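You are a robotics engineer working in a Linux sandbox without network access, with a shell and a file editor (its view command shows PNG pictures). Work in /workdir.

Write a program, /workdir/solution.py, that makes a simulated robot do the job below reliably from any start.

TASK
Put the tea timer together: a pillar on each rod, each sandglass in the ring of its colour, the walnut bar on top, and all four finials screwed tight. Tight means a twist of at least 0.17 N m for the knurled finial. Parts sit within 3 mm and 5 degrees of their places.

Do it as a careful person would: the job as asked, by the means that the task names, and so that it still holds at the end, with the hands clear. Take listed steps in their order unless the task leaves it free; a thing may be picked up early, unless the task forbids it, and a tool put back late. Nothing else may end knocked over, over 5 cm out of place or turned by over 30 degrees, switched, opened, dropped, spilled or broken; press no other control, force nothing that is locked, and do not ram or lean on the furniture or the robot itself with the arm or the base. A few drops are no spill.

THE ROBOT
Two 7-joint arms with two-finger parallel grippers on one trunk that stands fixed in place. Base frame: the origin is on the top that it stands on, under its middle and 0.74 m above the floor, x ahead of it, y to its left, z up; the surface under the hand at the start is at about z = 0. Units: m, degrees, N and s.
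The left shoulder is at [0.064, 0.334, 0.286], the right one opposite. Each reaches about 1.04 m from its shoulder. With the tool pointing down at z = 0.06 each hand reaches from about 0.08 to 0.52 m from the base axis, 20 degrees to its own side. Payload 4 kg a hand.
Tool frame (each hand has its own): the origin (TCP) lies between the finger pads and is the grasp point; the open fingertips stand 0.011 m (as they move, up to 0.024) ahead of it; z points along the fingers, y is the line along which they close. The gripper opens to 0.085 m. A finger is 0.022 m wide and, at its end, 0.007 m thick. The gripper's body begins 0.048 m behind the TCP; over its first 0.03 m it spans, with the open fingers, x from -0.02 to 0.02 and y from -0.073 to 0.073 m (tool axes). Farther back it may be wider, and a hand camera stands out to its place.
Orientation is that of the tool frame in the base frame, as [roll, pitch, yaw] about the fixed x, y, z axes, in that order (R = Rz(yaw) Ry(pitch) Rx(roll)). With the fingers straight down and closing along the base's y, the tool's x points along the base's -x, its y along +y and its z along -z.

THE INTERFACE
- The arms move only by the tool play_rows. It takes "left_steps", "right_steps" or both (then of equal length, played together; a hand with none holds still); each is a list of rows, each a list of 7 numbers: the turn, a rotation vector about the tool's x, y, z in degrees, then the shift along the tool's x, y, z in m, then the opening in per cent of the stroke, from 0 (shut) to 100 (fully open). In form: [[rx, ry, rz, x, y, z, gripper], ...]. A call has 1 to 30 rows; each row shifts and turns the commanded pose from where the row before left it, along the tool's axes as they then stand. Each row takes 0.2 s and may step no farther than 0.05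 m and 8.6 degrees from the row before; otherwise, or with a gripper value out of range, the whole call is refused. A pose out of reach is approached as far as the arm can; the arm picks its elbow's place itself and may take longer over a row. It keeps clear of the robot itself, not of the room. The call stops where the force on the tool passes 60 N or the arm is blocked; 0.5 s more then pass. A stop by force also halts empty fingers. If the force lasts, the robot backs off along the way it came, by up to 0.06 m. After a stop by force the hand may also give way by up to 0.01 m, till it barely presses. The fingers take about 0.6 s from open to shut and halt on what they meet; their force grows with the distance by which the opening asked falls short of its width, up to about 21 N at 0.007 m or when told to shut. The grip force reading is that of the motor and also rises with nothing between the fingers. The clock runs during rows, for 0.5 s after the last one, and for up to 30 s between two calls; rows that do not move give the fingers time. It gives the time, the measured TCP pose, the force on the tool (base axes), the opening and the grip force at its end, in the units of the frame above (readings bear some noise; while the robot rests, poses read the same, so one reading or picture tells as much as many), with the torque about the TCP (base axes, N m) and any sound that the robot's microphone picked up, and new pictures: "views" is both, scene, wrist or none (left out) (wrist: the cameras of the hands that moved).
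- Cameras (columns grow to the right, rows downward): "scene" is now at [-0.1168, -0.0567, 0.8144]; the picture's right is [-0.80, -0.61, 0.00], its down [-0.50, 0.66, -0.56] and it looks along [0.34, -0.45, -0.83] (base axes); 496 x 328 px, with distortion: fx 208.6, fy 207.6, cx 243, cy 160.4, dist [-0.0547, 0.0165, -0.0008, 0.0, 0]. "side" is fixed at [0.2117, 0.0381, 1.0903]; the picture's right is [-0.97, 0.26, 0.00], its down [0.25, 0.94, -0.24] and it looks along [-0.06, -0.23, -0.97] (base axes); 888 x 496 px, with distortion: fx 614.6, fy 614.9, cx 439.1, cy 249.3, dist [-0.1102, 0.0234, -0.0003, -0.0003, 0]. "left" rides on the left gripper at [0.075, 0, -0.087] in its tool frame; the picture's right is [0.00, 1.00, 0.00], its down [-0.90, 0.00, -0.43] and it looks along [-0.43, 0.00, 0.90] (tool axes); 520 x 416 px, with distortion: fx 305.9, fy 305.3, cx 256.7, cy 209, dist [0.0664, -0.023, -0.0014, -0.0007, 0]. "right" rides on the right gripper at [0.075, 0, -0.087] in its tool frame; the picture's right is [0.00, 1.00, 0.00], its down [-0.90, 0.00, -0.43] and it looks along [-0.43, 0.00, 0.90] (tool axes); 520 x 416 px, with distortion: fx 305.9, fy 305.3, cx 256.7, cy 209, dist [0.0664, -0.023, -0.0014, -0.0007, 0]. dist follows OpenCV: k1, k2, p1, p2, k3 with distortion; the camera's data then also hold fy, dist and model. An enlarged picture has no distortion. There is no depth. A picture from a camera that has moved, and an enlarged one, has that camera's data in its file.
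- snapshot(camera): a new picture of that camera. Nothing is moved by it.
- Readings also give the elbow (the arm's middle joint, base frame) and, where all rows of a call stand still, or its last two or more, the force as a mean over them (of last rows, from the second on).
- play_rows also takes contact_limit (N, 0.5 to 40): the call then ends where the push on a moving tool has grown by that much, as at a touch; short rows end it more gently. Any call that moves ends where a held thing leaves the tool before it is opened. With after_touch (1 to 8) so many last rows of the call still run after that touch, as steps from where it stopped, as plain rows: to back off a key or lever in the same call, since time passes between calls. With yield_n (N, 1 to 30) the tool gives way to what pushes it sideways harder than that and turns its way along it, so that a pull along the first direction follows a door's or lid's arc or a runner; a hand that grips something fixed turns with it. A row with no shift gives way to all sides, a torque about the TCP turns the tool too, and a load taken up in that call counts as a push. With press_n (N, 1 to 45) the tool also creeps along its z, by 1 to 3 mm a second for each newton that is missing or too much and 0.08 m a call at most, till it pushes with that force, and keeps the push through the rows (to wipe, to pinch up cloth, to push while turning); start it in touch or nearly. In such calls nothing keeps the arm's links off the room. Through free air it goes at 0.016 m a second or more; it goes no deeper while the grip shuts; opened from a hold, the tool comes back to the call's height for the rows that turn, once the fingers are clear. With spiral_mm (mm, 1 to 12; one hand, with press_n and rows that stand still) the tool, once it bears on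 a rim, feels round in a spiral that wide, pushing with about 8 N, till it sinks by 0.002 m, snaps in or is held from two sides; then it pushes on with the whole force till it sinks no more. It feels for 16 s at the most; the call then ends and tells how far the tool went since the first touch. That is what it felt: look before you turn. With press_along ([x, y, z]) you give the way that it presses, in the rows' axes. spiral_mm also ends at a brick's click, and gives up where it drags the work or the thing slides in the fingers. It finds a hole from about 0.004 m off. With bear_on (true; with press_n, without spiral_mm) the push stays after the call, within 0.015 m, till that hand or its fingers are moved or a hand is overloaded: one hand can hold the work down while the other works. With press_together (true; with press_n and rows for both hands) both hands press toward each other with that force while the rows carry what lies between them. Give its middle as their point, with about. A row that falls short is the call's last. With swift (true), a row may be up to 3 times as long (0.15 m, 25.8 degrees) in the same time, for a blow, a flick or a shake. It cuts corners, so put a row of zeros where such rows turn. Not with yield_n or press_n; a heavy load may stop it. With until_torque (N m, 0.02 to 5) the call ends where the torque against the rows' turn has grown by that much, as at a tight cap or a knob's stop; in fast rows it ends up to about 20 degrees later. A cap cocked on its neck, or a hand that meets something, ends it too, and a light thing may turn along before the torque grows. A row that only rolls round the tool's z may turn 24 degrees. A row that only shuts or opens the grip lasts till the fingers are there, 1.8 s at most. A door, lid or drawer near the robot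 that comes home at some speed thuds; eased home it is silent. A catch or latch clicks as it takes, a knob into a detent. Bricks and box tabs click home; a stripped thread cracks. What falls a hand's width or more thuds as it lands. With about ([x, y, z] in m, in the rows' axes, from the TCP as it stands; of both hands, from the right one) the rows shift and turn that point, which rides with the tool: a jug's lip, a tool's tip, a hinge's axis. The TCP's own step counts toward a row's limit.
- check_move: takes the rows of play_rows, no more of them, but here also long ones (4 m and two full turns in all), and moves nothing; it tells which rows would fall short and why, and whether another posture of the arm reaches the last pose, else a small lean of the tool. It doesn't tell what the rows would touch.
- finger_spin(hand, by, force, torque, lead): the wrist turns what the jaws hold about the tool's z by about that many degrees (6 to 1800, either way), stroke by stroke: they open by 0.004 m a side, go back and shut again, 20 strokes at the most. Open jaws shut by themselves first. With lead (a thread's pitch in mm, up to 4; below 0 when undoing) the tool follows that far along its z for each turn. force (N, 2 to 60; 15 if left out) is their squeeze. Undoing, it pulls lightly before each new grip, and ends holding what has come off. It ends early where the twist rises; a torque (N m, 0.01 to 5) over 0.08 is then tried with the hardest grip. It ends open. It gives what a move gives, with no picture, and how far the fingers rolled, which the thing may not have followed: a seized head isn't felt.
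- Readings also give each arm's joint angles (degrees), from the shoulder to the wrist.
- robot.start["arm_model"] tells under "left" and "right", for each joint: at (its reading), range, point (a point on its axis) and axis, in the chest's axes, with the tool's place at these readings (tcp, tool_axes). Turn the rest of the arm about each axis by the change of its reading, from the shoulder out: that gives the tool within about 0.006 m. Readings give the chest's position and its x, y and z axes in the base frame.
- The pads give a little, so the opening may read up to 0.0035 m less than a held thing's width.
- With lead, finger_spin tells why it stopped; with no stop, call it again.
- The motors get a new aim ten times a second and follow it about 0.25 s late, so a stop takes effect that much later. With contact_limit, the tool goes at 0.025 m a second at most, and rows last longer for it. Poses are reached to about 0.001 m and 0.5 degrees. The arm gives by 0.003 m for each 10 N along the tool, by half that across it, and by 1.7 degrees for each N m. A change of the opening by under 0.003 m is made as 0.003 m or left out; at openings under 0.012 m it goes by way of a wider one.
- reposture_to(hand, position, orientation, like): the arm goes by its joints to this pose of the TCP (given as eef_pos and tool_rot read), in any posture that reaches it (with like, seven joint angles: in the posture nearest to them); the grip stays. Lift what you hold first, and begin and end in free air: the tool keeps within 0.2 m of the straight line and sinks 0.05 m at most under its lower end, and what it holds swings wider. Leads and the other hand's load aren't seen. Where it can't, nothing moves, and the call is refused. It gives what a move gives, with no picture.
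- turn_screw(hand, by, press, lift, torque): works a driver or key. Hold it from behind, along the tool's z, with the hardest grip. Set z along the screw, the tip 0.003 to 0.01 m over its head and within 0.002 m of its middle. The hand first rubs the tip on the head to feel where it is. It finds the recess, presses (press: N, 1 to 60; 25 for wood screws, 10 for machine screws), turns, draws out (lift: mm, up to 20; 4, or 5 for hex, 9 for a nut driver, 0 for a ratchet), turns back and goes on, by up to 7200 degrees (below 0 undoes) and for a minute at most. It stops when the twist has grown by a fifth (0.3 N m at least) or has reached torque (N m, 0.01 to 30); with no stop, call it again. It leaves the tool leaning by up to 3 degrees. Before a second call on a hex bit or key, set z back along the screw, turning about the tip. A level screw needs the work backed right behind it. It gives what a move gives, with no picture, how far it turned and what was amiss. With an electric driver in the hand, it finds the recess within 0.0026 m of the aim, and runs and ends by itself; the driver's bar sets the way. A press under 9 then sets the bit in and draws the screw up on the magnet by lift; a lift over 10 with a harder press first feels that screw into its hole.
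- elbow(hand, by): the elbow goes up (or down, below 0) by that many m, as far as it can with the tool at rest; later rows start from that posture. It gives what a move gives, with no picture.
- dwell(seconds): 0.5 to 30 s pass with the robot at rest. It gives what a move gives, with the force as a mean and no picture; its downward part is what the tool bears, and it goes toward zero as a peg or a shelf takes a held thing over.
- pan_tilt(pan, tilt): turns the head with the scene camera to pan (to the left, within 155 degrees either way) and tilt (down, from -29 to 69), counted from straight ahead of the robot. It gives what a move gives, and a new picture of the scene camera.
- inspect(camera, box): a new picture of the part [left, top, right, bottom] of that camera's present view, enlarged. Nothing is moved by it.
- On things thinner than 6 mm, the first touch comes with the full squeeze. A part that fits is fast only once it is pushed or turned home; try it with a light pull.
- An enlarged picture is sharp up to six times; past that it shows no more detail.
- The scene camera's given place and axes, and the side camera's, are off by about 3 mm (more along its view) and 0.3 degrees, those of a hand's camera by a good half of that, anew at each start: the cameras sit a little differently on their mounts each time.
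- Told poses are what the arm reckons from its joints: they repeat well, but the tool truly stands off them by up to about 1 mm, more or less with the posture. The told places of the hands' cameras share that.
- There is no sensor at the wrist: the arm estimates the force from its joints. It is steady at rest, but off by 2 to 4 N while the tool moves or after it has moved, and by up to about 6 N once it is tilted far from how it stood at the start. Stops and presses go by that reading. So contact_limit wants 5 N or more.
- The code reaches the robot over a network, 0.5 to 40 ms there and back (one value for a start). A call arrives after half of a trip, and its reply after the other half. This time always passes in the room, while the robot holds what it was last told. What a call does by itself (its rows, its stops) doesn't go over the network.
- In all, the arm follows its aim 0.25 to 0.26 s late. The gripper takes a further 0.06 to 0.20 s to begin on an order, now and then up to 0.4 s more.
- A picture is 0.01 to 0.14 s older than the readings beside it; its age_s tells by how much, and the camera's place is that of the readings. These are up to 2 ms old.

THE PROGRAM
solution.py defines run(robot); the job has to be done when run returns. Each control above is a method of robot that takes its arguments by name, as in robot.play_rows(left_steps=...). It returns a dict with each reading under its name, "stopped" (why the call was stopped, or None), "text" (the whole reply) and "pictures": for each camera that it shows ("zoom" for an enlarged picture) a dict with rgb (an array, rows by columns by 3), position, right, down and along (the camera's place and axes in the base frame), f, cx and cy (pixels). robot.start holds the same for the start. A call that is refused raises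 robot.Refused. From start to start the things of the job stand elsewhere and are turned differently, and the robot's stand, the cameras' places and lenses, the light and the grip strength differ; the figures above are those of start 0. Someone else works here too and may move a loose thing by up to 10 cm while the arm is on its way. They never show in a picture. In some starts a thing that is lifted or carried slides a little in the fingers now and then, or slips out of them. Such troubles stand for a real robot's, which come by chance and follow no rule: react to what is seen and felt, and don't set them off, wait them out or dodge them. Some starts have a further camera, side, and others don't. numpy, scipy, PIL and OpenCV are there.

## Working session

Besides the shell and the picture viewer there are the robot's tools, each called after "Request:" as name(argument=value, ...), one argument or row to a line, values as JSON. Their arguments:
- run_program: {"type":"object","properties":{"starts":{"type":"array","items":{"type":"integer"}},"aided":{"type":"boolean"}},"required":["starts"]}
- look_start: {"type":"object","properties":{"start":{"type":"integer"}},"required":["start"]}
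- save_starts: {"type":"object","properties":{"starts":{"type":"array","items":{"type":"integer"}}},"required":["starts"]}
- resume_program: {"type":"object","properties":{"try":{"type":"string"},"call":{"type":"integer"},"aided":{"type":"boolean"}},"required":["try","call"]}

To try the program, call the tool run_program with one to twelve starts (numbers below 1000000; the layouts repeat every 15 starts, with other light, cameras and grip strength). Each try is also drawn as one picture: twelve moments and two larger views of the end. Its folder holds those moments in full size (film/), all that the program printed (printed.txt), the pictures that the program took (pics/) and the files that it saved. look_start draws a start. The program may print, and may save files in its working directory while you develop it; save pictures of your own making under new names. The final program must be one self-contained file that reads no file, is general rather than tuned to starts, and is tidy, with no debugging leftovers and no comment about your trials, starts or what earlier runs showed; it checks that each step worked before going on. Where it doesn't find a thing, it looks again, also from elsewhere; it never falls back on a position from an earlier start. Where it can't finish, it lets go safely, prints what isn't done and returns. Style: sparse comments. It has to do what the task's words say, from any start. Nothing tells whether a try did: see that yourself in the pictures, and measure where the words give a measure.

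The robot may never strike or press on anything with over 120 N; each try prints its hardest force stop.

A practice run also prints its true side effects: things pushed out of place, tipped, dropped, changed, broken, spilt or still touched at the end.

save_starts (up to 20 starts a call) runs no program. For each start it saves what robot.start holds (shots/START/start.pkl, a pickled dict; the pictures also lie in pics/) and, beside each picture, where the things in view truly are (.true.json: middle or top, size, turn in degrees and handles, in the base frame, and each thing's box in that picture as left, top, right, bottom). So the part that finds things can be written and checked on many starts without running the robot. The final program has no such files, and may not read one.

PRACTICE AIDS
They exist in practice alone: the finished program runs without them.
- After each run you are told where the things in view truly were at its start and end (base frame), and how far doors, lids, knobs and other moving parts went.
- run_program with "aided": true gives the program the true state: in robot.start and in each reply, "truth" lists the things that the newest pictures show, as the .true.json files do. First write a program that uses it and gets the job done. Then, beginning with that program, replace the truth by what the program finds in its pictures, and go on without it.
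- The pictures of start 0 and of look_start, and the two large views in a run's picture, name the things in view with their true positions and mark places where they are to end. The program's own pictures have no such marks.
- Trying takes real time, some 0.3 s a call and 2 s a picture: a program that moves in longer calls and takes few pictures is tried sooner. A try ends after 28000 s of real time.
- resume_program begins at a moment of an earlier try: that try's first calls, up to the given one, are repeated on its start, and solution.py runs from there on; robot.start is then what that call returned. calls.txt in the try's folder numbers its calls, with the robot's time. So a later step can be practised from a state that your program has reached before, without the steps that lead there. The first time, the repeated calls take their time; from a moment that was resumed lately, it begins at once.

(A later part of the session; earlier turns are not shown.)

```bash
cd /workdir && cat x3.py; cat tail.py; cat ev.py; cat lg.py; ls runs/031_start131 | head -20
```

```text
# ---- DEV: deliberate drops, to practise finding and picking up fallen parts
CHANCE, MAX_REC, MAX_CH, MAX_T = dict(pillar=.5, glass=.5, bar=.6, finial=.45), 60, 200, 3300
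_bring, _advance, _screw, _follow, _recover2 = Job.bring, Job.advance, Job.screw, Driver.follow, Job.recover
DEV.update(drops=[], given_up=[], fails=0)
def rng_of(d):
    if 'rng' not in DEV: DEV['rng'] = np.random.default_rng(int(d.robot.start['pictures']['scene']['rgb'].sum()))
    return DEV['rng']
def drop(d, arm, way, note):
    t = d.held[arm][0]; d.opening[arm] = 100 * (WIDTH[t.kind] + 0.008) / STROKE; g = d.held.pop(arm)
    _follow(d, arm, [shifted(d.aim[arm], way)]); d.held[arm] = g; d.grip(arm, 0); log('EVENT INJECT', t.name, note, d.tool(arm)[:3, 3].round(2))
    DEV['drops'].append(t.kind[0]); DEV['fails'] = 0; d.check_hold(arm)
def follow(d, arm, poses, *a, **k):
    if DEV['tag'] == 'take' and arm in d.held:
        rng = rng_of(d); DEV['due'] = rng.uniform() < CHANCE[d.held[arm][0].kind] * (0.5 if DEV.get('again') else 1); DEV['again'] = True
        if DEV['due'] and rng.uniform() < 0.3:
            DEV['due'] = False; _follow(d, arm, poses[:-1]); drop(d, arm, (poses[-1] - poses[-2])[:3, 3], 'lift')
    return _follow(d, arm, poses, *a, **k)
def bring(s, arm, slot, spot):
    d, t = s.drive, s.drive.held[arm][0]
    if slot and DEV.get('due'):
        DEV['due'] = False; u = np.clip(rng_of(d).uniform(0, 1.05), 0, 1)
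        stop = s.space.place(arm, t, d.held[arm][1], s.goal(slot)); d.make_room(arm, stop.poses)
        path = d.way_to(arm, arm.solve(stop.poses[0])[0])
        if path:
            Q = sweep(path); k = int(u * (len(Q) - 1))
            if k: d.go(arm, [Q[0]] + [q for q in path[1:-1] if np.abs(Q[:k] - q).sum(1).min() < 1e-9] + [Q[k]])
            way = (arm.forward(Q[min(k + 6, len(Q) - 1)])[2] - arm.forward(Q[k])[2])[:3, 3] * [1, 1, 0]
            drop(d, arm, unit(way) * min(np.linalg.norm(way), .06), round(u, 2))
    r = _bring(s, arm, slot, spot)
    if slot: DEV['again'] = False
    return r
def screw(s, slot): slot.done = True
_loose = Job.loose
def loose(s, kind): return [t for t in _loose(s, kind) if t not in DEV['given_up']]
def recover(s, t):
    DEV['fails'] += 1
    if DEV['fails'] > 7 or DEV['fails'] > 2 and str(t).startswith('no '):
        pending = [x for x in s.slots if not x.done]; L = s.loose(pending[0].kind); bad = [x for x in L if not x.upright] or L[:len(L) == sum(x.kind == pending[0].kind for x in pending)]
        log('EVENT GIVEUP', t); DEV['drops'].append(f"!{DEV['n']}"); DEV['fails'] = 0; s.let_go()
        if pending[0].kind == 'bar': raise KeyError('bar given up')
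        key = (bad[0].kind, bad[0].colour) if bad else [k for k in s.eyes.missing() if k[0] == pending[0].kind][0]
        if bad: DEV['given_up'].append(bad[0])
        else: WANTED[key] -= 1
        s.slots.remove([x for x in pending if (x.kind, x.colour) == key][-1]); s.drive.mishap = None
        return
    _recover2(s, t)
def assemble(s):
    s.eyes.search(); s.base = s.eyes.known("base")[0]
    for arm in s.space.arms: s.eyes.calibrate(arm, s.base)
    trouble = None
    try:
        while s.drive.reading['time_s'] < MAX_T:
            try:
                if trouble: s.recover(trouble); trouble = None
                if not s.advance(): return
            except Trouble as e: trouble = e
    finally: print('DROPS', ' '.join(DEV['drops'])); DEV['events'][:] = []
Job.bring, Job.screw, Job.loose, Job.recover, Job.assemble, Driver.follow = bring, screw, loose, recover, assemble, follow


# ================================================================ DEV TAIL
import pickle, time, traceback, functools
np.set_printoptions(precision=4, suppress=True, linewidth=200)
LOG = open('log.txt', 'w'); SHOTS = []; DEV = dict(n=0, depth=0, tag='', truth=None, job=None, events=[])
def log(*a): print('  ' * DEV['depth'] + ' '.join(str(x) for x in a), file=LOG, flush=True)
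def event(*a): DEV['events'].append(f"{DEV['n']}:" + ' '.join(str(x) for x in a)); log('EVENT', *a)
def brief(x):
    if isinstance(x, Thing): return f"<{x.name} {x.at.round(4)} tilt {np.degrees(np.arccos(np.clip(x.pose[2,2],-1,1))):.1f} yaw {np.degrees(heading(x.pose)):.1f} sc {x.score:.2f}/{x.seen:.2f}>"
    if isinstance(x, Arm): return x.name
    if isinstance(x, Transfer): return f"plan({x.arm.name},cost {x.cost:.1f},lean {np.degrees(np.arccos(-x.pick.poses[-1][2,2].clip(-1,1))):.0f})"
    if isinstance(x, Stop): return f"stop({x.poses[-1][:3,3].round(3)},cost {x.cost:.1f})"
    if isinstance(x, Slot): return f"slot({x.kind},{x.seat[0]})"
    if isinstance(x, View): return f"view{getattr(x,'no','')}"
    if isinstance(x, np.ndarray): return str(x[..., :3, 3].reshape(-1, 3)[-1].round(4)) if x.shape[-2:] == (4, 4) else str(x.round(4)) if x.size < 8 else '[..]'
    if isinstance(x, (list, tuple)): return '(' + ', '.join(map(brief, x[:6])) + ')'
    if isinstance(x, float): return f'{x:.4f}'
    return '' if callable(x) else str(x)
def traced(owner, name, opening=True, show=lambda r: True):
    f = owner[name] if isinstance(owner, dict) else getattr(owner, name)
    def g(*a, **k):
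        args = ', '.join(brief(x) for x in a[0 if isinstance(owner, dict) else 1:]); t0 = time.process_time()
        if opening: log(f'> {name}({args})')
        DEV['depth'] += 1; old = DEV['tag']; DEV['tag'] = name
        try: r = f(*a, **k)
        except Trouble as e:
            DEV['depth'] -= 1; log(f'< {name} raised {e!r}')
            if not getattr(e, 'told', 0): e.told = 1; event(type(e).__name__, str(e)[:110])
            raise
        finally: DEV['tag'] = old
        DEV['depth'] -= 1; dt = time.process_time() - t0
        if (r is not None or not opening) and show(r): log(f"< {name}{'' if opening else '('+args+')'} = {brief(r)}" + (f' [{dt:.1f}s]' if dt > 1 else ''))
        return r
    if isinstance(owner, dict): owner[name] = g
    else: setattr(owner, name, g)
_call = Driver.call
def call(s, control, **a):
    try: r = _call(s, control, **a)
    except Blocked as e: log('REFUSED', control, a if control != 'play_rows' else '', e); raise
    DEV['n'] += 1
    h = 'left' if ('left_steps' in a or a.get('hand') == 'left') else 'right'
    ex = [l for l in r['text'].split('\n') if not l.startswith(('time_s', 'left_', 'right_', 'chest', 'head', 'left joints', 'right joints'))]
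    if 'left_eef_pos' in r:
        log(DEV['n'], control, h[0], r['time_s'], r[h + '_eef_pos'], r[h + '_tool_rot'], 'F', r[h + '_ft_force'], 'T', r[h + '_torque'][2], 'gap', r[h + '_finger_gap'], 'gf', r[h + '_gripper_force'], {k: round(float(v), 2) for k, v in a.items() if k in ('contact_limit', 'by', 'torque', 'spiral_mm')} or '', ex or '', r[h + '_joint angles'] if control in ('reposture_to', 'finger_spin') else '')
        if 'spiral_mm' in a: event('spiral')
    elif control == 'check_move' and 'short' in r['text']: log(DEV['n'], control, ex)
    if r.get('truth') is not None: DEV['truth'] = r['truth']
    return r
Driver.call = call
_view = Eyes.view
def view(s, camera, picture):
    v = _view(s, camera, picture); v.no = len(SHOTS); d = s.drive
    ok, jpg = cv2.imencode('.jpg', np.ascontiguousarray(picture['rgb'][..., ::-1]), [cv2.IMWRITE_JPEG_QUALITY, 94, cv2.IMWRITE_JPEG_SAMPLING_FACTOR, cv2.IMWRITE_JPEG_SAMPLING_FACTOR_444])
    SHOTS.append(dict(n=DEV['n'], tag=DEV['tag'], camera=camera, png=jpg, pic={k: x for k, x in picture.items() if k != 'rgb'}, balls=v.balls, solids=v.solids, gain=np.median(s.gains[camera], 0), correction=s.corrections[camera].copy(), truth=DEV['truth'],
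        things=[(t.kind, t.pose.copy(), t.colour) for t in s.space.things], held={a.name: (t.kind, t.colour, g) for a, (t, g) in d.held.items()}, tools={a.name: d.tool(a) for a in s.space.arms}))
    log(f"view{v.no} call {DEV['n']} {camera}"); return v
Eyes.view = view
_track = Eyes.track
def track(s, v, t):
    before = t.pose; f = refit(v, t, s.space.solids([t]), 0.004); r = _track(s, v, t); d = t.at - before[:3, 3]
    log(f"track {t.name} {r} sc {f.score:.2f}/{f.seen:.2f} at {t.at.round(4)} d {(d*1e3).round(1)} tilt {np.degrees(np.arccos(t.pose[2,2].clip(-1,1))):.1f}" + (f" yaw {np.degrees(heading(t.pose)):.2f}" if t.kind in ('base', 'bar', 'holder') else ''))
    if np.linalg.norm(d) > 0.015: event('moved', t.name, before[:3, 3].round(3), d.round(3))
    return r
Eyes.track = track
_gauge, _in_fingers = Eyes.gauge, in_fingers
def in_fingers(*a):
    DEV['held'] = _in_fingers(*a); return DEV['held']
def gauge(s, arm):
    t, g0 = s.drive.held[arm]; r = _gauge(s, arm); g = s.drive.held[arm][1]; f = DEV['held']
    d = (g - g0)[:3, 3] * 1e3; rot = np.degrees(Rotation.from_matrix(g[:3, :3] @ g0[:3, :3].T).as_rotvec())
    log(f"gauge {t.name} {r} sc {f.score:.2f}/{f.seen:.2f} foot {(g[:3,3]*1e3).round(1)} d {d.round(1)} rot {rot.round(1)}", true_near(t.middle, t.kind, 1))
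    if np.linalg.norm(d) > 2.5 or np.abs(rot).max() > 3 or not r: event('gauge', t.name, r, d.round(1), rot.round(0))
    return r
Eyes.gauge = gauge
_cal = Eyes.calibrate
def calibrate(s, arm, base):
    _cal(s, arm, base); c = s.corrections[arm.name]; log('correction', arm.name, (c[:3, 3] * 1e3).round(2), np.degrees(Rotation.from_matrix(c[:3, :3]).as_rotvec()).round(2), brief(base))
Eyes.calibrate = calibrate
_take_in = Eyes.take_in
def take_in(s, v):
    old = list(s.space.things); t0 = time.process_time(); _take_in(s, v)
    for t in s.space.things:
        if t not in old: log('NEW', brief(t))
    log('missing', s.missing(), 'clutter', s.space.clutter.n, f'[{time.process_time()-t0:.1f}s]')
Eyes.take_in = take_in
_lower = Job.lower
def lower(s, arm, end):
    r = _lower(s, arm, end); log('lowered', r, s.drive.held[arm][0].kind, (s.drive.miss(arm, end()) * -1e3).round(1))
    if r > SEATED: event('jam', s.drive.held[arm][0].name, round(r * 1e3, 1))
    return r
Job.lower = lower
def true_yaw(d, arm):
    if DEV['truth'] is None: return ''
    T = _call(d, 'snapshot', camera=arm.name).get('truth') or []; DEV['n'] += 1; p = d.tool(arm)[:3, 3]
    return [(t['yaw'], t['centre'][2]) for t in T if 'finial' in t['name'] and np.hypot(*(p - t['centre'])[:2]) < 0.02] + [t['yaw'] for t in T if 'timer base' in t['name']]
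_twist, _wind = Driver.twist, Driver.wind
def twist(s, arm, pose, angle, torque):
    a = true_yaw(s, arm); r = _twist(s, arm, pose, angle, torque); log('TWIST', arm.name, torque, r, round(s.reading['fingers rolled']), a, true_yaw(s, arm)); DEV['tw'] = DEV.get('tw', '') + (f'{torque} ' if r else '.'); return r
def wind(s, arm, pose, angle, dip=0.0):
    _wind(s, arm, pose, angle, dip)
    if dip: log('PRESSED', true_yaw(s, arm))
Driver.twist, Driver.wind = twist, wind
for n in ('choose', 'take', 'put', 'insert', 'confirm', 'screw', 'doubt', 'sight_base', 'recover', 'let_go', 'approach', 'shove', 'set_aside'): traced(Job, n)
for n in ('search', 'look_at', 'calibrate', 'rummage'): traced(Eyes, n)
_unearth, _piece = unearth, Eyes.piece_together
def unearth(*a):
    DEV['un'] = _unearth(*a); return DEV['un']
def piece_together(s, views, thing, near):
    t0 = time.process_time(); n = len(s.space.things); DEV['un'] = []; _piece(s, views, thing, near)
    r = s.space.things[-1] if len(s.space.things) > n else max(DEV['un'], key=lambda t: t.score, default=None)
    log('UNEARTH', thing.name, [v.no for v in views], near.round(3), 'YES' if len(s.space.things) > n else 'no', r and f"sc {r.score:.2f} tilt {np.degrees(np.arccos(r.pose[2,2].clip(-1,1))):.0f}", true_near(r.middle if r else near, thing.kind))
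Eyes.piece_together = piece_together
def true_near(p, kind, digits=0):
    T = [t for t in DEV['truth'] or [] if {'glass': 'sandglass', 'bar': 'top bar', 'pillar': 'brass pillar'}.get(kind, kind) in t['name']]
    t = min(T, key=lambda t: np.linalg.norm(p - t['centre']), default=None)
    return t and f"true {t['centre']} tilt {t['tilt']} yaw {t['yaw']} err {((p - t['centre']) * 1e3).round(digits)}"

for n in ('park',): traced(Driver, n)
traced(Driver, 'way_to', False, lambda r: r is None or len(r) > 2)
_recover, _choose = Job.recover, Job.choose
def recover(s, t):
    DEV['rec'] = DEV.get('rec', 0) + 1
    if DEV['rec'] > MAX_REC or s.drive.reading['time_s'] > 3600: raise KeyError('DEV GUARD ' + str(t))
    _recover(s, t)
def choose(s, loose, slots):
    DEV['ch'] = DEV.get('ch', 0) + 1
    if DEV['ch'] > MAX_CH: raise KeyError('DEV GUARD too many choices')
    return _choose(s, loose, slots)
Job.recover, Job.choose, MAX_REC, MAX_CH = recover, choose, 8, 36
_run = run
def run(robot):
    if NO_SIDE: robot.start['pictures'].pop('side', None)
    try: _run(robot)
    except Exception: log(traceback.format_exc()); print(traceback.format_exc()[-700:])
    finally:
        pickle.dump(SHOTS, open('shots.pkl', 'wb')); print('calls', DEV['n'], 'cpu', round(time.process_time()), DEV.get('tw', '')); print('; '.join(DEV['events'])[:700])
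NO_SIDE = False
import re,sys
# ev.py RUN [from_call [to_call]] : compact story of a run
run=sys.argv[1]; lo,hi=(list(map(int,sys.argv[2:]))+[0,99999][len(sys.argv)-2:])[:2]; n=0; v=''; last=None
for l in open(f'/workdir/runs/{run}/log.txt'):
    l=re.sub(r'\s+',' ',l).strip(); l=re.sub(r'(\d\.\d{3})\d+',r'\1',l).replace('[ ','[')
    m=re.match(r'(\d+) [a-z_]+ [lr] ',l) or re.match(r'view\d+ call (\d+)',l)
    if m: n=int(m[1])
    if l.startswith('view'): v=l.split()[0][4:]
    if lo<=n<=hi and re.match(r'NEW|EVENT|< choose =|> rummage|> shove|UNEARTH|REFUSED|> doubt|track .* False',l):
        l=l.replace('< choose = ','C').replace('EVENT ','E ')[:170]
        if l!=last: print(n,'v'+v,l)
        last=l
import re,sys
# lg.py RUN from to [regex-exclude] : compact raw log
run,lo,hi=sys.argv[1],int(sys.argv[2]),int(sys.argv[3]); n=0; ex=sys.argv[4] if len(sys.argv)>4 else r'^track.*True|^missing|^view|look_at|^< way_to.*= \('
for l in open(f'/workdir/runs/{run}/log.txt'):
    l=re.sub(r'\s+',' ',l).strip(); l=re.sub(r'(\d\.\d{3})\d+',r'\1',l).replace('[ ','[')
    m=re.match(r'(\d+) [a-z_]+ [lr] ',l) or re.match(r'view\d+ call (\d+)',l)
    if m: n=int(m[1])
    if lo<=n<=hi and not re.search(ex,l): print(re.sub(r' T \S+| gf \S+|, ',' ',l).replace('play_rows','P').replace('reposture_to','R')[:135])
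calls.txt
film
film.png
log.txt
pics
printed.txt
shots.pkl
solution.py
```

```bash
cd /workdir && python ev.py 031_start131 2>&1 | cut -c1-220 | head -90
```

```text
1 v0 NEW <base [0.160 0.002 -0. ] tilt 0.0 yaw -89.9 sc 0.89/1.00>
1 v0 NEW <holder [0.166 0.189 -0. ] tilt 0.0 yaw 1.0 sc 0.85/1.00>
1 v0 NEW <walnut bar [0.276 -0.227 0.014 ] tilt 0.0 yaw 76.2 sc 0.92/1.00>
1 v0 NEW <rest [0.276 -0.227 0. ] tilt 0.0 yaw 76.2 sc 0.00/0.00>
1 v0 NEW <green sandglass [0.314 0.256 -0. ] tilt 0.0 yaw 0.0 sc 0.89/1.00>
1 v0 NEW <yellow sandglass [0.186 0.323 -0. ] tilt 0.0 yaw -0.0 sc 0.72/1.00>
1 v0 NEW <red sandglass [0.243 0.279 0. ] tilt 0.0 yaw -0.0 sc 0.83/1.00>
1 v0 NEW <pillar [0.252 0.191 0.012 ] tilt 0.5 yaw 1.0 sc 0.61/0.75>
1 v0 NEW <pillar [0.195 0.189 0.012 ] tilt 0.1 yaw 1.0 sc 0.45/0.73>
1 v0 NEW <pillar [0.08 0.188 0.012 ] tilt 0.1 yaw 1.0 sc 0.36/0.75>
1 v0 NEW <pillar [0.137 0.188 0.012 ] tilt 0.1 yaw 1.0 sc 0.35/0.75>
1 v0 NEW <finial [0.049 -0.187 -0. ] tilt 0.0 yaw -0.0 sc 0.83/1.00>
1 v0 NEW <finial [0.020 -0.117 0. ] tilt 0.0 yaw 0.0 sc 0.81/1.00>
1 v0 NEW <finial [0.169 -0.313 -0. ] tilt 0.0 yaw -0.0 sc 0.81/1.00>
1 v0 NEW <finial [0.152 -0.166 -0. ] tilt 0.0 yaw 0.0 sc 0.77/1.00>
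32 v9 C(<pillar [0.197 0.191 0.012 ] tilt 0.7 yaw 1.0 sc 0.45/0.73>, plan(right,cost 0.9,lean 0), slot(pillar,0.03), None) [6.2s]
47 v12 E INJECT pillar 0.61 [0.17 0.01 0.25]
47 v12 E Trouble the pillar slipped out of the fingers
61 v16 > rummage([0.169 0.014 0. ], 4)
67 v19 UNEARTH pillar [17, 18, 19] [0.169 0.014 0. ] YES sc 0.59 tilt 90 true [0.189, 0.103, 0.032] tilt 90 yaw -13.0 err [-0. -1. -0.]
67 v19 C(<pillar [0.199 0.144 0.032 ] tilt 90.0 yaw -14.0 sc 0.59/0.84>, plan(right,cost 4.3,lean 20), None, [0.407 0.219 0.008 ]) [12.1s]
93 v26 C(<pillar [0.406 0.220 0.008 ] tilt 90.0 yaw -117.3 sc 0.59/0.84>, plan(right,cost 1.4,lean 60), slot(pillar,0.09), None)
123 v34 E jam pillar 27.0
136 v38 C(<pillar [0.252 0.193 0.012 ] tilt 0.1 yaw 0.8 sc 0.61/0.75>, plan(right,cost 0.9,lean 0), slot(pillar,-0.03), None) [3.6s]
160 v47 C(<pillar [0.137 0.192 0.012 ] tilt 0.4 yaw 0.8 sc 0.35/0.75>, plan(right,cost 1.1,lean 0), slot(pillar,-0.09), None) [1.8s]
186 v57 C(<pillar [0.080 0.191 0.012 ] tilt 0.9 yaw 0.8 sc 0.36/0.75>, plan(right,cost 1.5,lean 10), slot(pillar,0.03), None)
199 v60 E INJECT pillar 0.14 [0.12 0.11 0.24]
199 v60 E Trouble the pillar slipped out of the fingers
213 v64 > rummage([0.054 0.040 0.043 ], 4)
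219 v67 UNEARTH pillar [65, 66, 67] [0.054 0.041 0.043] YES sc 0.65 tilt 90 true [0.055, 0.038, 0.008] tilt 90 yaw -167.0 err [-0. -1. -0.]
219 v67 > shove(<pillar [0.045 0.079 0.008 ] tilt 90.0 yaw -167.0 sc 0.65/0.82>)
240 v71 > rummage([0.078 0.037 0.008 ], 4)
246 v74 UNEARTH pillar [72, 73, 74] [0.079 0.037 0.008] YES sc 0.67 tilt 90 true [0.079, 0.038, 0.008] tilt 90 yaw 175.0 err [-0. -1. -0.]
246 v74 > shove(<pillar [0.083 0.080 0.008 ] tilt 90.0 yaw -5.4 sc 0.67/0.89>)
267 v78 > rummage([0.075 0.011 0.008 ], 4)
273 v81 UNEARTH pillar [79, 80, 81] [0.075 0.012 0.008] YES sc 0.65 tilt 90 true [0.076, 0.012, 0.008] tilt 90 yaw 175.0 err [0. -0. -0.]
273 v81 > shove(<pillar [0.072 -0.030 0.008 ] tilt 90.0 yaw 174.7 sc 0.65/1.00>)
294 v85 > rummage([0.072 -0.013 0.008 ], 4)
300 v88 UNEARTH pillar [86, 87, 88] [0.072 -0.014 0.008] YES sc 0.68 tilt 90 true [0.072, -0.013, 0.008] tilt 90 yaw 174.0 err [0. -0. -0.]
300 v88 > shove(<pillar [0.067 -0.056 0.008 ] tilt 90.0 yaw -6.5 sc 0.68/1.00>)
305 v88 E Blocked the left arm cannot go down there
307 v88 > shove(<pillar [0.067 -0.056 0.008 ] tilt 90.0 yaw -6.5 sc 0.68/1.00>)
329 v92 > rummage([0.078 0.010 0.008 ], 4)
337 v95 UNEARTH pillar [93, 94, 95] [0.079 0.011 0.008] YES sc 0.64 tilt 90 true [0.075, 0.012, 0.008] tilt 90 yaw 175.0 err [-0. -0. -0.]
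337 v95 > shove(<pillar [0.071 -0.031 0.008 ] tilt 90.0 yaw -4.9 sc 0.64/0.89>)
360 v99 > rummage([0.074 -0.014 0.008 ], 4)
366 v102 UNEARTH pillar [100, 101, 102] [0.074 -0.014 0.008] YES sc 0.71 tilt 90 true [0.075, -0.013, 0.008] tilt 90 yaw 180.0 err [-0. -1. -0.]
366 v102 > shove(<pillar [0.074 -0.057 0.008 ] tilt 90.0 yaw -0.6 sc 0.71/1.00>)
392 v106 > rummage([0.075 0.010 0. ], 4)
399 v109 UNEARTH pillar [107, 108, 109] [0.075 0.011 0. ] YES sc 0.63 tilt 90 true [0.076, 0.011, 0.008] tilt 90 yaw 177.0 err [0. 0. -0.]
399 v109 > shove(<pillar [0.074 -0.031 0.008 ] tilt 90.0 yaw -3.0 sc 0.63/1.00>)
422 v113 > rummage([0.075 -0.012 0.008 ], 4)
428 v116 UNEARTH pillar [114, 115, 116] [0.075 -0.012 0.008] YES sc 0.71 tilt 90 true [0.076, -0.015, 0.008] tilt 90 yaw 179.0 err [-0. -0. -0.]
428 v116 > shove(<pillar [0.075 -0.058 0.008 ] tilt 90.0 yaw 179.2 sc 0.71/1.00>)
454 v120 > rummage([0.076 0.009 0. ], 4)
463 v123 UNEARTH pillar [121, 122, 123] [0.076 0.01 0. ] YES sc 0.63 tilt 90 true [0.078, 0.01, 0.008] tilt 90 yaw 179.0 err [-0. -0. -0.]
463 v123 > shove(<pillar [0.078 0.052 0.008 ] tilt 90.0 yaw 178.8 sc 0.63/1.00>)
470 v123 E Trouble the left hand met something on its way
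485 v127 > shove(<pillar [0.078 0.052 0.008 ] tilt 90.0 yaw 178.8 sc 0.63/1.00>)
512 v131 > rummage([0.077 -0.016 0.008 ], 4)
518 v134 UNEARTH pillar [132, 133, 134] [0.078 -0.017 0.008] YES sc 0.63 tilt 90 true [0.078, -0.016, 0.008] tilt 90 yaw -179.0 err [0. -1. -0.]
518 v134 > shove(<pillar [0.077 0.026 0.008 ] tilt 90.0 yaw 0.9 sc 0.63/1.00>)
522 v134 E Trouble the right hand met something on its way
537 v138 > shove(<pillar [0.077 0.026 0.008 ] tilt 90.0 yaw 0.9 sc 0.63/1.00>)
558 v142 > rummage([0.075 -0.047 0.043 ], 4)
564 v145 UNEARTH pillar [143, 144, 145] [0.076 -0.047 0.043] YES sc 0.60 tilt 90 true [0.078, -0.02, 0.008] tilt 90 yaw -179.0 err [0. -1. -0.]
564 v145 > shove(<pillar [0.078 -0.063 0.008 ] tilt 90.0 yaw 0.8 sc 0.60/0.94>)
587 v149 > rummage([0.069 -0.092 0.043 ], 4)
593 v152 UNEARTH pillar [150, 151, 152] [0.07 -0.093 0.043] YES sc 0.65 tilt 90 true [0.073, -0.069, 0.008] tilt 90 yaw 173.0 err [-0. -1. -0.]
593 v152 C(<pillar [0.067 -0.112 0.008 ] tilt 90.0 yaw -7.3 sc 0.65/1.00>, plan(left,cost 5.1,lean 10), None, [0.462 -0.092 0.008 ]) [6.6s]
626 v159 C(<pillar [0.462 -0.093 0.008 ] tilt 90.0 yaw 39.5 sc 0.65/1.00>, plan(left,cost 2.0,lean 50), slot(pillar,0.03), None)
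657 v168 C(<red sandglass [0.243 0.283 -0. ] tilt 0.0 yaw -0.0 sc 0.83/1.00>, plan(right,cost 0.2,lean 0), slot(glass,0.06), None)
676 v171 E INJECT red sandglass 0.46 [0.2 0.09 0.28]
676 v171 E Trouble the red sandglass slipped out of the fingers
690 v175 > rummage([0.203 0.093 0. ], 4)
696 v178 UNEARTH red sandglass [176, 177, 178] [0.203 0.093 0. ] YES sc 0.66 tilt 59 true [0.147, 0.157, 0.036] tilt 59 yaw -142.0 err [0. -0. -0.]
696 v178 C(<red sandglass [0.178 0.130 0.011] tilt 59.0 yaw 92.2 sc 0.66/0.96>, plan(right,cost 3.3,lean 1), None, [0.3 -0.02 0. ]) [3.0s]
724 v185 track red sandglass False sc 0.00/0.00 at [0.3 -0.02 0. ] d [0. 0. 0.] tilt 0.0
724 v185 > doubt(<red sandglass [0.3 -0.02 0. ] tilt 0.0 yaw 92.2 sc 0.66/0.96>, view185)
726 v186 C(<red sandglass [0.298 -0.019 -0. ] tilt 0.0 yaw 92.2 sc 0.66/0.96>, plan(right,cost 0.0,lean 0), slot(glass,0.06), None)
749 v195 C(<green sandglass [0.314 0.258 -0. ] tilt 0.0 yaw -0.0 sc 0.89/1.00>, plan(right,cost 0.2,lean 0), slot(glass,-0.06), None)
775 v204 C(<yellow sandglass [0.186 0.327 0. ] tilt 0.0 yaw -0.0 sc 0.72/1.00>, plan(right,cost 1.1,lean 10), slot(glass,0.0), None)
788 v206 E INJECT yellow sandglass lift [0.19 0.33 0.25]
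788 v206 E Trouble the yellow sandglass slipped out of the fingers
802 v210 > rummage([0.152 0.245 0.014 ], 4)
812 v213 UNEARTH yellow sandglass [211, 212, 213] [0.153 0.245 0.014] YES sc 0.66 tilt 90 true [0.152, 0.249, 0.014] tilt 90 yaw -73.0 err [0. -0. -0.]
814 v214 C(<yellow sandglass [0.197 0.262 0.014 ] tilt 90.0 yaw -72.9 sc 0.66/0.97>, plan(left,cost 10.5,lean 43), None, [0.426 0.307 0.014 ]) [8.2s]
835 v221 track yellow sandglass False sc 0.06/0.76 at [0.426 0.307 0.014 ] d [0. 0. 0.] tilt 90.0
835 v221 > doubt(<yellow sandglass [0.426 0.307 0.014 ] tilt 90.0 yaw -97.4 sc 0.66/0.97>, view221)
837 v222 track yellow sandglass False sc 0.06/1.00 at [0.426 0.307 0.014 ] d [0. 0. 0.] tilt 90.0
```

```bash
cd /workdir && python ev.py 031_start131 880 1200 2>&1 | cut -c1-200 | head -70
```

```text
892 v239 C(<walnut bar [0.276 -0.226 0.014 ] tilt 0.0 yaw 76.1 sc 0.92/1.00>, plan(left,cost 0.2,lean 0), slot(bar,0), None)
910 v242 E INJECT walnut bar 1.0 [0.16 0. 0.18]
910 v242 E Trouble the walnut bar slipped out of the fingers
924 v246 > rummage([0.161 0.003 0. ], 4)
930 v249 UNEARTH walnut bar [247, 248, 249] [0.162 0.003 0. ] YES sc 0.56 tilt 0 true [0.161, 0.004, 0.116] tilt 0 yaw -91.0 err [-0. -60. 4.]
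936 v252 E Trouble the green sandglass is not in its place
949 v256 > rummage([0.161 -0.056 0. ], 4)
953 v258 track walnut bar False sc 0.12/0.78 at [0.163 -0.056 0.113 ] d [0. 0. 0.] tilt 0.0 yaw -90.52
955 v259 UNEARTH green sandglass [257, 258, 259] [0.161 -0.056 0. ] no sc 0.33 tilt 17 true [0.162, 0.064, 0.065] tilt 0 yaw -84.0 err [-5. -12. 4.]
955 v259 UNEARTH yellow sandglass [257, 258, 259] [0.161 -0.056 0. ] no None true [0.161, -0.057, 0.065] tilt 0 yaw 37.0 err [0. 1. -65.]
955 v259 UNEARTH red sandglass [257, 258, 259] [0.161 -0.056 0. ] no sc 0.31 tilt 45 true [0.161, -0.057, 0.065] tilt 0 yaw 37.0 err [18. 11. -7.]
960 v260 track walnut bar False sc 0.05/0.64 at [0.163 -0.056 0.113 ] d [0. 0. 0.] tilt 0.0 yaw -90.52
960 v260 UNEARTH green sandglass [257, 258, 259, 260] [0.161 -0.056 0. ] no sc 0.26 tilt 18 true [0.162, 0.064, 0.065] tilt 0 yaw -84.0 err [0. -11. 5.]
960 v260 UNEARTH yellow sandglass [257, 258, 259, 260] [0.161 -0.056 0. ] no sc 0.19 tilt 78 true [0.162, 0.064, 0.065] tilt 0 yaw -84.0 err [-0. -23. -25.]
960 v260 UNEARTH red sandglass [257, 258, 259, 260] [0.161 -0.056 0. ] no sc 0.26 tilt 16 true [0.161, -0.057, 0.065] tilt 0 yaw 37.0 err [1. -6. -0.]
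960 v260 > rummage([0.276 -0.227 0. ], 4)
968 v263 UNEARTH green sandglass [261, 262, 263] [0.276 -0.228 0. ] no None true [0.161, -0.057, 0.065] tilt 0 yaw 37.0 err [115. -171. -65.]
968 v263 UNEARTH yellow sandglass [261, 262, 263] [0.276 -0.228 0. ] no None true [0.161, -0.057, 0.065] tilt 0 yaw 37.0 err [115. -171. -65.]
968 v263 UNEARTH red sandglass [261, 262, 263] [0.276 -0.228 0. ] no None true [0.161, -0.057, 0.065] tilt 0 yaw 37.0 err [115. -171. -65.]
970 v264 UNEARTH green sandglass [261, 262, 263, 264] [0.276 -0.228 0. ] no None true [0.161, -0.057, 0.065] tilt 0 yaw 37.0 err [115. -171. -65.]
970 v264 UNEARTH yellow sandglass [261, 262, 263, 264] [0.276 -0.228 0. ] no None true [0.161, -0.057, 0.065] tilt 0 yaw 37.0 err [115. -171. -65.]
970 v264 UNEARTH red sandglass [261, 262, 263, 264] [0.276 -0.228 0. ] no sc 0.25 tilt 148 true [0.161, -0.057, 0.065] tilt 0 yaw 37.0 err [10. -12. -22.]
970 v264 > rummage([0.166 0.192 -0. ], 4)
977 v267 UNEARTH green sandglass [265, 266, 267] [0.166 0.193 -0. ] no sc 0.38 tilt 45 true [0.162, 0.064, 0.065] tilt 0 yaw -84.0 err [-10. -16. -8.]
977 v267 UNEARTH yellow sandglass [265, 266, 267] [0.166 0.193 -0. ] no sc 0.12 tilt 84 true [0.162, 0.064, 0.065] tilt 0 yaw -84.0 err [-7. -24. -3.]
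977 v267 UNEARTH red sandglass [265, 266, 267] [0.166 0.193 -0. ] no None true [0.162, 0.064, 0.065] tilt 0 yaw -84.0 err [4. 129. -65.]
979 v268 UNEARTH green sandglass [265, 266, 267, 268] [0.166 0.193 -0. ] no sc 0.22 tilt 72 true [0.162, 0.064, 0.065] tilt 0 yaw -84.0 err [-14. -19. -17.]
979 v268 UNEARTH yellow sandglass [265, 266, 267, 268] [0.166 0.193 -0. ] no None true [0.162, 0.064, 0.065] tilt 0 yaw -84.0 err [4. 129. -65.]
979 v268 UNEARTH red sandglass [265, 266, 267, 268] [0.166 0.193 -0. ] no None true [0.162, 0.064, 0.065] tilt 0 yaw -84.0 err [4. 129. -65.]
979 v268 > rummage([0.1 -0.39 0. ], 1)
981 v269 > rummage([-0.07 0. -0. ], 1)
984 v270 > rummage([0.04 -0.4 0. ], 1)
986 v271 > rummage([0.52 -0.16 0. ], 1)
988 v272 > rummage([0.06 -0.02 0. ], 1)
991 v273 track walnut bar False sc 0.33/0.66 at [0.163 -0.057 0.113 ] d [0. 0. 0.] tilt 0.0 yaw -90.73
991 v273 > rummage([0.11 0.49 0. ], 4)
999 v276 UNEARTH green sandglass [274, 275, 276] [0.11 0.49 0. ] no None true [0.162, 0.064, 0.065] tilt 0 yaw -84.0 err [-52. 426. -65.]
999 v276 UNEARTH yellow sandglass [274, 275, 276] [0.11 0.49 0. ] no None true [0.162, 0.064, 0.065] tilt 0 yaw -84.0 err [-52. 426. -65.]
999 v276 UNEARTH red sandglass [274, 275, 276] [0.11 0.49 0. ] no None true [0.162, 0.064, 0.065] tilt 0 yaw -84.0 err [-52. 426. -65.]
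1002 v277 UNEARTH green sandglass [274, 275, 276, 277] [0.11 0.49 0. ] no None true [0.162, 0.064, 0.065] tilt 0 yaw -84.0 err [-52. 426. -65.]
1002 v277 UNEARTH yellow sandglass [274, 275, 276, 277] [0.11 0.49 0. ] no None true [0.162, 0.064, 0.065] tilt 0 yaw -84.0 err [-52. 426. -65.]
1002 v277 UNEARTH red sandglass [274, 275, 276, 277] [0.11 0.49 0. ] no None true [0.162, 0.064, 0.065] tilt 0 yaw -84.0 err [-52. 426. -65.]
1002 v277 > rummage([0.35 0.65 0. ], 4)
1009 v280 UNEARTH green sandglass [278, 279, 280] [0.35 0.65 0. ] no sc 0.12 tilt 145 true [0.162, 0.064, 0.065] tilt 0 yaw -84.0 err [122. 752. -65.]
1009 v280 UNEARTH yellow sandglass [278, 279, 280] [0.35 0.65 0. ] no None true [0.162, 0.064, 0.065] tilt 0 yaw -84.0 err [188. 586. -65.]
1009 v280 UNEARTH red sandglass [278, 279, 280] [0.35 0.65 0. ] no None true [0.162, 0.064, 0.065] tilt 0 yaw -84.0 err [188. 586. -65.]
1011 v281 UNEARTH green sandglass [278, 279, 280, 281] [0.35 0.65 0. ] no None true [0.162, 0.064, 0.065] tilt 0 yaw -84.0 err [188. 586. -65.]
1011 v281 UNEARTH yellow sandglass [278, 279, 280, 281] [0.35 0.65 0. ] no None true [0.162, 0.064, 0.065] tilt 0 yaw -84.0 err [188. 586. -65.]
1011 v281 UNEARTH red sandglass [278, 279, 280, 281] [0.35 0.65 0. ] no None true [0.162, 0.064, 0.065] tilt 0 yaw -84.0 err [188. 586. -65.]
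1011 v281 > rummage([0.16 -0.13 0. ], 4)
1015 v283 track walnut bar False sc 0.09/0.64 at [0.163 -0.057 0.113 ] d [0. 0. 0.] tilt 0.0 yaw -90.73
1017 v284 UNEARTH green sandglass [282, 283, 284] [0.16 -0.13 0. ] no None true [0.161, -0.057, 0.065] tilt 0 yaw 37.0 err [-1. -73. -65.]
1017 v284 UNEARTH yellow sandglass [282, 283, 284] [0.16 -0.13 0. ] no None true [0.161, -0.057, 0.065] tilt 0 yaw 37.0 err [-1. -73. -65.]
1017 v284 UNEARTH red sandglass [282, 283, 284] [0.16 -0.13 0. ] no sc 0.32 tilt 47 true [0.161, -0.057, 0.065] tilt 0 yaw 37.0 err [19. -7. -10.]
1019 v285 UNEARTH green sandglass [282, 283, 284, 285] [0.16 -0.13 0. ] no None true [0.161, -0.057, 0.065] tilt 0 yaw 37.0 err [-1. -73. -65.]
1019 v285 UNEARTH yellow sandglass [282, 283, 284, 285] [0.16 -0.13 0. ] no None true [0.161, -0.057, 0.065] tilt 0 yaw 37.0 err [-1. -73. -65.]
1019 v285 UNEARTH red sandglass [282, 283, 284, 285] [0.16 -0.13 0. ] no sc 0.31 tilt 47 true [0.161, -0.057, 0.065] tilt 0 yaw 37.0 err [18. -7. -10.]
1019 v285 > rummage([0.21 -0.06 0. ], 4)
1021 v286 track walnut bar False sc 0.32/0.78 at [0.163 -0.057 0.113 ] d [0. 0. 0.] tilt 0.0 yaw -90.73
1023 v287 track walnut bar False sc 0.37/0.87 at [0.163 -0.057 0.113 ] d [0. 0. 0.] tilt 0.0 yaw -90.73
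1025 v288 UNEARTH green sandglass [286, 287, 288] [0.21 -0.06 0. ] no sc 0.31 tilt 29 true [0.162, 0.064, 0.065] tilt 0 yaw -84.0 err [-6. -14. -5.]
1025 v288 UNEARTH yellow sandglass [286, 287, 288] [0.21 -0.06 0. ] no sc 0.32 tilt 112 true [0.162, 0.005, 0.065] tilt 0 yaw -25.0 err [-8. 26. -42.]
1025 v288 UNEARTH red sandglass [286, 287, 288] [0.21 -0.06 0. ] no sc 0.21 tilt 17 true [0.161, -0.057, 0.065] tilt 0 yaw 37.0 err [5. 10. 8.]
1027 v289 UNEARTH green sandglass [286, 287, 288, 289] [0.21 -0.06 0. ] no sc 0.26 tilt 116 true [0.162, 0.005, 0.065] tilt 0 yaw -25.0 err [10. 21. -42.]
1027 v289 UNEARTH yellow sandglass [286, 287, 288, 289] [0.21 -0.06 0. ] no sc 0.16 tilt 88 true [0.162, 0.005, 0.065] tilt 0 yaw -25.0 err [12. 28. -27.]
1027 v289 UNEARTH red sandglass [286, 287, 288, 289] [0.21 -0.06 0. ] no sc 0.36 tilt 4 true [0.161, -0.057, 0.065] tilt 0 yaw 37.0 err [6. 3. 6.]
1027 v289 > rummage([0.18 0.79 0. ], 4)
1029 v290 > rummage([0.08 0.04 0. ], 4)
1035 v293 track walnut bar False sc 0.32/0.62 at [0.162 -0.057 0.113 ] d [0. 0. 0.] tilt 0.0 yaw -90.76
1035 v293 UNEARTH green sandglass [291, 292, 293] [0.08 0.04 0. ] no sc 0.25 tilt 113 true [0.162, 0.064, 0.065] tilt 0 yaw -84.0 err [9. -27. -46.]
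```

```bash
cd /workdir && python ev.py 031_start122 0 860 2>&1 | grep -v "^1 v0" | cut -c1-170 | head -90
```

```text
28 v9 C(<pillar [0.191 -0.055 0.012 ] tilt 0.5 yaw 47.9 sc 0.37/0.73>, plan(right,cost 0.9,lean 0), slot(pillar,0.09), None) [5.6s]
45 v12 E INJECT pillar 0.16 [0.27 -0.15 0.23]
45 v12 E Trouble the pillar slipped out of the fingers
59 v16 > rummage([0.273 -0.147 0. ], 4)
67 v19 UNEARTH pillar [17, 18, 19] [0.274 -0.148 0. ] YES sc 0.73 tilt 90 true [0.222, -0.177, 0.008] tilt 90 yaw -105.0 err [-0. 0. -0.]
67 v19 C(<pillar [0.263 -0.188 0.008 ] tilt 90.0 yaw -105.2 sc 0.73/1.00>, plan(left,cost 2.3,lean 30), slot(pillar,-0.09), None) [1.8s]
107 v29 C(<pillar [0.118 -0.142 0.012 ] tilt 1.0 yaw 47.8 sc 0.46/0.73>, plan(left,cost 1.0,lean 0), slot(pillar,-0.03), None) [3.6s]
133 v38 C(<pillar [0.155 -0.1 0.012 ] tilt 0.3 yaw 47.8 sc 0.41/0.73>, plan(right,cost 1.2,lean 10), slot(pillar,0.09), None) [2.0s]
147 v40 E INJECT pillar lift [0.16 -0.1 0.24]
147 v40 E Trouble the pillar slipped out of the fingers
161 v44 NEW <pillar [0.153 -0.1 0.012 ] tilt 0.2 yaw 47.9 sc 0.31/0.73>
161 v44 C(<pillar [0.153 -0.1 0.012 ] tilt 0.2 yaw 47.9 sc 0.31/0.73>, plan(right,cost 1.2,lean 10), slot(pillar,0.09), None) [2.1s]
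167 v46 track pillar False sc 0.16/0.75 at [0.154 -0.099 0.012 ] d [0. 0. 0.] tilt 0.7
168 v46 C(<pillar [0.154 -0.099 0.012 ] tilt 0.7 yaw 47.9 sc 0.31/0.73>, plan(right,cost 1.2,lean 10), slot(pillar,0.09), None) [2.0s]
172 v47 C(<pillar [0.156 -0.098 0.012] tilt 4.2 yaw 48.0 sc 0.31/0.73>, plan(right,cost 1.2,lean 10), slot(pillar,0.09), None) [2.1s]
178 v49 track pillar False sc 0.16/0.73 at [0.159 -0.099 0.012] d [0. 0. 0.] tilt 6.8
179 v49 C(<pillar [0.159 -0.099 0.012] tilt 6.8 yaw 48.0 sc 0.31/0.73>, plan(right,cost 1.2,lean 10), slot(pillar,0.09), None) [1.9s]
185 v51 track pillar False sc 0.25/0.73 at [0.160 -0.098 0.012] d [0. 0. 0.] tilt 7.0
186 v51 C(<pillar [0.160 -0.098 0.012] tilt 7.0 yaw 48.0 sc 0.31/0.73>, plan(right,cost 1.2,lean 10), slot(pillar,0.09), None) [2.3s]
192 v53 track pillar False sc 0.09/0.76 at [0.161 -0.099 0.012] d [0. 0. 0.] tilt 8.8
193 v53 C(<pillar [0.161 -0.099 0.012] tilt 8.8 yaw 48.0 sc 0.31/0.73>, plan(right,cost 1.2,lean 10), slot(pillar,0.09), None) [2.1s]
197 v54 C(<pillar [0.156 -0.101 0.012 ] tilt 1.8 yaw 47.9 sc 0.31/0.73>, plan(right,cost 1.2,lean 10), slot(pillar,0.09), None) [2.2s]
207 v56 E Trouble the fingers did not close on the pillar
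222 v60 NEW <pillar [0.155 -0.099 0.012 ] tilt 0.9 yaw 47.9 sc 0.37/0.73>
222 v60 C(<pillar [0.155 -0.099 0.012 ] tilt 0.9 yaw 47.9 sc 0.37/0.73>, plan(right,cost 1.2,lean 10), slot(pillar,0.09), None) [1.2s]
230 v62 E Trouble the fingers did not close on the pillar
245 v66 NEW <pillar [0.156 -0.099 0.012 ] tilt 0.2 yaw 47.9 sc 0.41/0.75>
245 v66 C(<pillar [0.156 -0.099 0.012 ] tilt 0.2 yaw 47.9 sc 0.41/0.75>, plan(right,cost 1.2,lean 10), slot(pillar,0.09), None) [1.8s]
251 v68 track pillar False sc 0.25/0.75 at [0.157 -0.100 0.012 ] d [0. 0. 0.] tilt 0.2
252 v68 C(<pillar [0.157 -0.100 0.012 ] tilt 0.2 yaw 47.9 sc 0.41/0.75>, plan(right,cost 1.2,lean 10), slot(pillar,0.09), None) [1.5s]
263 v70 E Trouble the fingers did not close on the pillar
278 v74 NEW <pillar [0.154 -0.101 0.012 ] tilt 0.4 yaw 47.9 sc 0.32/0.75>
278 v74 C(<pillar [0.154 -0.101 0.012 ] tilt 0.4 yaw 47.9 sc 0.32/0.75>, plan(right,cost 1.2,lean 10), slot(pillar,0.09), None) [2.3s]
285 v76 C(<pillar [0.156 -0.099 0.012] tilt 0.6 yaw 47.9 sc 0.32/0.75>, plan(right,cost 1.2,lean 10), slot(pillar,0.09), None) [2.4s]
294 v78 E Trouble the fingers did not close on the pillar
309 v82 NEW <pillar [0.154 -0.101 0.012 ] tilt 0.6 yaw 47.9 sc 0.31/0.75>
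309 v82 C(<pillar [0.154 -0.101 0.012 ] tilt 0.6 yaw 47.9 sc 0.31/0.75>, plan(right,cost 1.2,lean 10), slot(pillar,0.09), None) [2.2s]
313 v83 track pillar False sc 0.12/0.75 at [0.154 -0.101 0.012 ] d [0. 0. 0.] tilt 0.6
313 v83 > doubt(<pillar [0.154 -0.101 0.012 ] tilt 0.6 yaw 47.9 sc 0.31/0.75>, view83)
315 v84 track pillar False sc 0.12/0.75 at [0.154 -0.101 0.012 ] d [0. 0. 0.] tilt 0.6
328 v88 > rummage([0.154 -0.100 0. ], 4)
330 v89 NEW <pillar [0.154 -0.101 0.012 ] tilt 1.4 yaw 47.9 sc 0.41/0.75>
330 v89 C(<pillar [0.154 -0.101 0.012 ] tilt 1.4 yaw 47.9 sc 0.41/0.75>, plan(right,cost 1.2,lean 10), slot(pillar,0.09), None) [2.1s]
334 v90 C(<pillar [0.153 -0.102 0.012 ] tilt 2.3 yaw 47.9 sc 0.41/0.75>, plan(right,cost 1.2,lean 10), slot(pillar,0.09), None) [2.2s]
341 v92 C(<pillar [0.156 -0.098 0.012 ] tilt 1.0 yaw 47.9 sc 0.41/0.75>, plan(right,cost 1.2,lean 10), slot(pillar,0.09), None) [1.9s]
352 v94 E Trouble the fingers did not close on the pillar
367 v98 NEW <pillar [0.155 -0.101 0.012 ] tilt 0.8 yaw 47.9 sc 0.34/0.75>
367 v98 C(<pillar [0.155 -0.101 0.012 ] tilt 0.8 yaw 47.9 sc 0.34/0.75>, plan(right,cost 1.2,lean 10), slot(pillar,0.09), None) [2.0s]
374 v100 C(<pillar [0.156 -0.098 0.012 ] tilt 0.6 yaw 47.9 sc 0.34/0.75>, plan(right,cost 1.2,lean 10), slot(pillar,0.09), None) [1.9s]
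381 v102 C(<pillar [0.154 -0.101 0.012 ] tilt 0.6 yaw 47.9 sc 0.34/0.75>, plan(right,cost 1.2,lean 10), slot(pillar,0.09), None) [1.7s]
388 v104 C(<pillar [0.155 -0.099 0.012 ] tilt 0.8 yaw 47.9 sc 0.34/0.75>, plan(right,cost 1.2,lean 10), slot(pillar,0.09), None) [2.1s]
395 v106 C(<pillar [0.155 -0.098 0.012 ] tilt 1.0 yaw 47.9 sc 0.34/0.75>, plan(right,cost 1.2,lean 10), slot(pillar,0.09), None) [2.3s]
402 v108 C(<pillar [0.156 -0.098 0.012 ] tilt 0.6 yaw 47.9 sc 0.34/0.75>, plan(right,cost 1.2,lean 10), slot(pillar,0.09), None) [2.1s]
408 v110 track pillar False sc 0.21/0.75 at [0.157 -0.098 0.012] d [0. 0. 0.] tilt 2.5
409 v110 C(<pillar [0.157 -0.098 0.012] tilt 2.5 yaw 47.9 sc 0.34/0.75>, plan(right,cost 1.2,lean 10), slot(pillar,0.09), None) [1.8s]
417 v112 E Trouble the fingers did not close on the pillar
432 v116 > rummage([0.158 -0.099 0. ], 4)
434 v117 NEW <pillar [0.156 -0.100 0.012 ] tilt 1.5 yaw 47.9 sc 0.42/0.73>
434 v117 C(<pillar [0.156 -0.100 0.012 ] tilt 1.5 yaw 47.9 sc 0.42/0.73>, plan(right,cost 1.2,lean 10), slot(pillar,0.09), None) [2.1s]
438 v118 track pillar False sc 0.12/0.75 at [0.155 -0.101 0.012 ] d [0. 0. 0.] tilt 1.5
438 v118 > doubt(<pillar [0.155 -0.101 0.012 ] tilt 1.5 yaw 47.9 sc 0.42/0.73>, view118)
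440 v119 track pillar False sc 0.12/0.75 at [0.155 -0.101 0.012 ] d [0. 0. 0.] tilt 1.5
453 v123 > rummage([0.155 -0.100 0. ], 4)
455 v124 NEW <pillar [0.156 -0.100 0.012 ] tilt 1.6 yaw 47.9 sc 0.40/0.75>
455 v124 C(<pillar [0.156 -0.100 0.012 ] tilt 1.6 yaw 47.9 sc 0.40/0.75>, plan(right,cost 1.2,lean 10), slot(pillar,0.09), None) [2.6s]
459 v125 track pillar False sc 0.31/0.75 at [0.155 -0.101 0.012 ] d [0. 0. 0.] tilt 0.3
459 v125 > doubt(<pillar [0.155 -0.101 0.012 ] tilt 0.3 yaw 48.0 sc 0.40/0.75>, view125)
461 v126 track pillar False sc 0.10/0.75 at [0.155 -0.101 0.012 ] d [0. 0. 0.] tilt 0.3
474 v130 > rummage([0.155 -0.101 0. ], 4)
476 v131 NEW <pillar [0.156 -0.1 0.012 ] tilt 1.5 yaw 47.9 sc 0.42/0.75>
476 v131 C(<pillar [0.156 -0.1 0.012 ] tilt 1.5 yaw 47.9 sc 0.42/0.75>, plan(right,cost 1.2,lean 10), slot(pillar,0.09), None) [2.1s]
480 v132 track pillar False sc 0.14/0.75 at [0.156 -0.100 0.012 ] d [0. 0. 0.] tilt 1.5
480 v132 > doubt(<pillar [0.156 -0.100 0.012 ] tilt 1.5 yaw 47.9 sc 0.42/0.75>, view132)
482 v133 track pillar False sc 0.08/0.75 at [0.156 -0.100 0.012 ] d [0. 0. 0.] tilt 1.5
495 v137 > rummage([0.155 -0.099 0. ], 4)
497 v138 NEW <pillar [0.155 -0.099 0.012 ] tilt 1.3 yaw 47.9 sc 0.38/0.75>
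497 v138 C(<pillar [0.155 -0.099 0.012 ] tilt 1.3 yaw 47.9 sc 0.38/0.75>, plan(right,cost 1.2,lean 10), slot(pillar,0.09), None) [1.3s]
501 v139 track pillar False sc 0.26/0.75 at [0.155 -0.099 0.012 ] d [0. 0. 0.] tilt 1.3
501 v139 > doubt(<pillar [0.155 -0.099 0.012 ] tilt 1.3 yaw 48.0 sc 0.38/0.75>, view139)
503 v140 track pillar False sc 0.08/0.75 at [0.155 -0.099 0.012 ] d [0. 0. 0.] tilt 1.3
516 v144 > rummage([0.155 -0.099 0. ], 4)
518 v145 NEW <pillar [0.154 -0.100 0.012 ] tilt 1.3 yaw 47.9 sc 0.41/0.75>
518 v145 C(<pillar [0.154 -0.100 0.012 ] tilt 1.3 yaw 47.9 sc 0.41/0.75>, plan(right,cost 1.2,lean 10), slot(pillar,0.09), None) [1.9s]
522 v146 track pillar False sc 0.09/0.75 at [0.154 -0.100 0.012 ] d [0. 0. 0.] tilt 1.3
522 v146 > doubt(<pillar [0.154 -0.100 0.012 ] tilt 1.3 yaw 47.9 sc 0.41/0.75>, view146)
524 v147 track pillar False sc 0.11/0.75 at [0.154 -0.100 0.012 ] d [0. 0. 0.] tilt 1.3
537 v151 > rummage([0.154 -0.1 0. ], 4)
539 v152 NEW <pillar [0.154 -0.101 0.012 ] tilt 1.3 yaw 47.9 sc 0.39/0.75>
539 v152 C(<pillar [0.154 -0.101 0.012 ] tilt 1.3 yaw 47.9 sc 0.39/0.75>, plan(right,cost 1.2,lean 10), slot(pillar,0.09), None) [2.5s]
543 v153 track pillar False sc 0.16/0.75 at [0.154 -0.101 0.012 ] d [0. 0. 0.] tilt 1.3
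```

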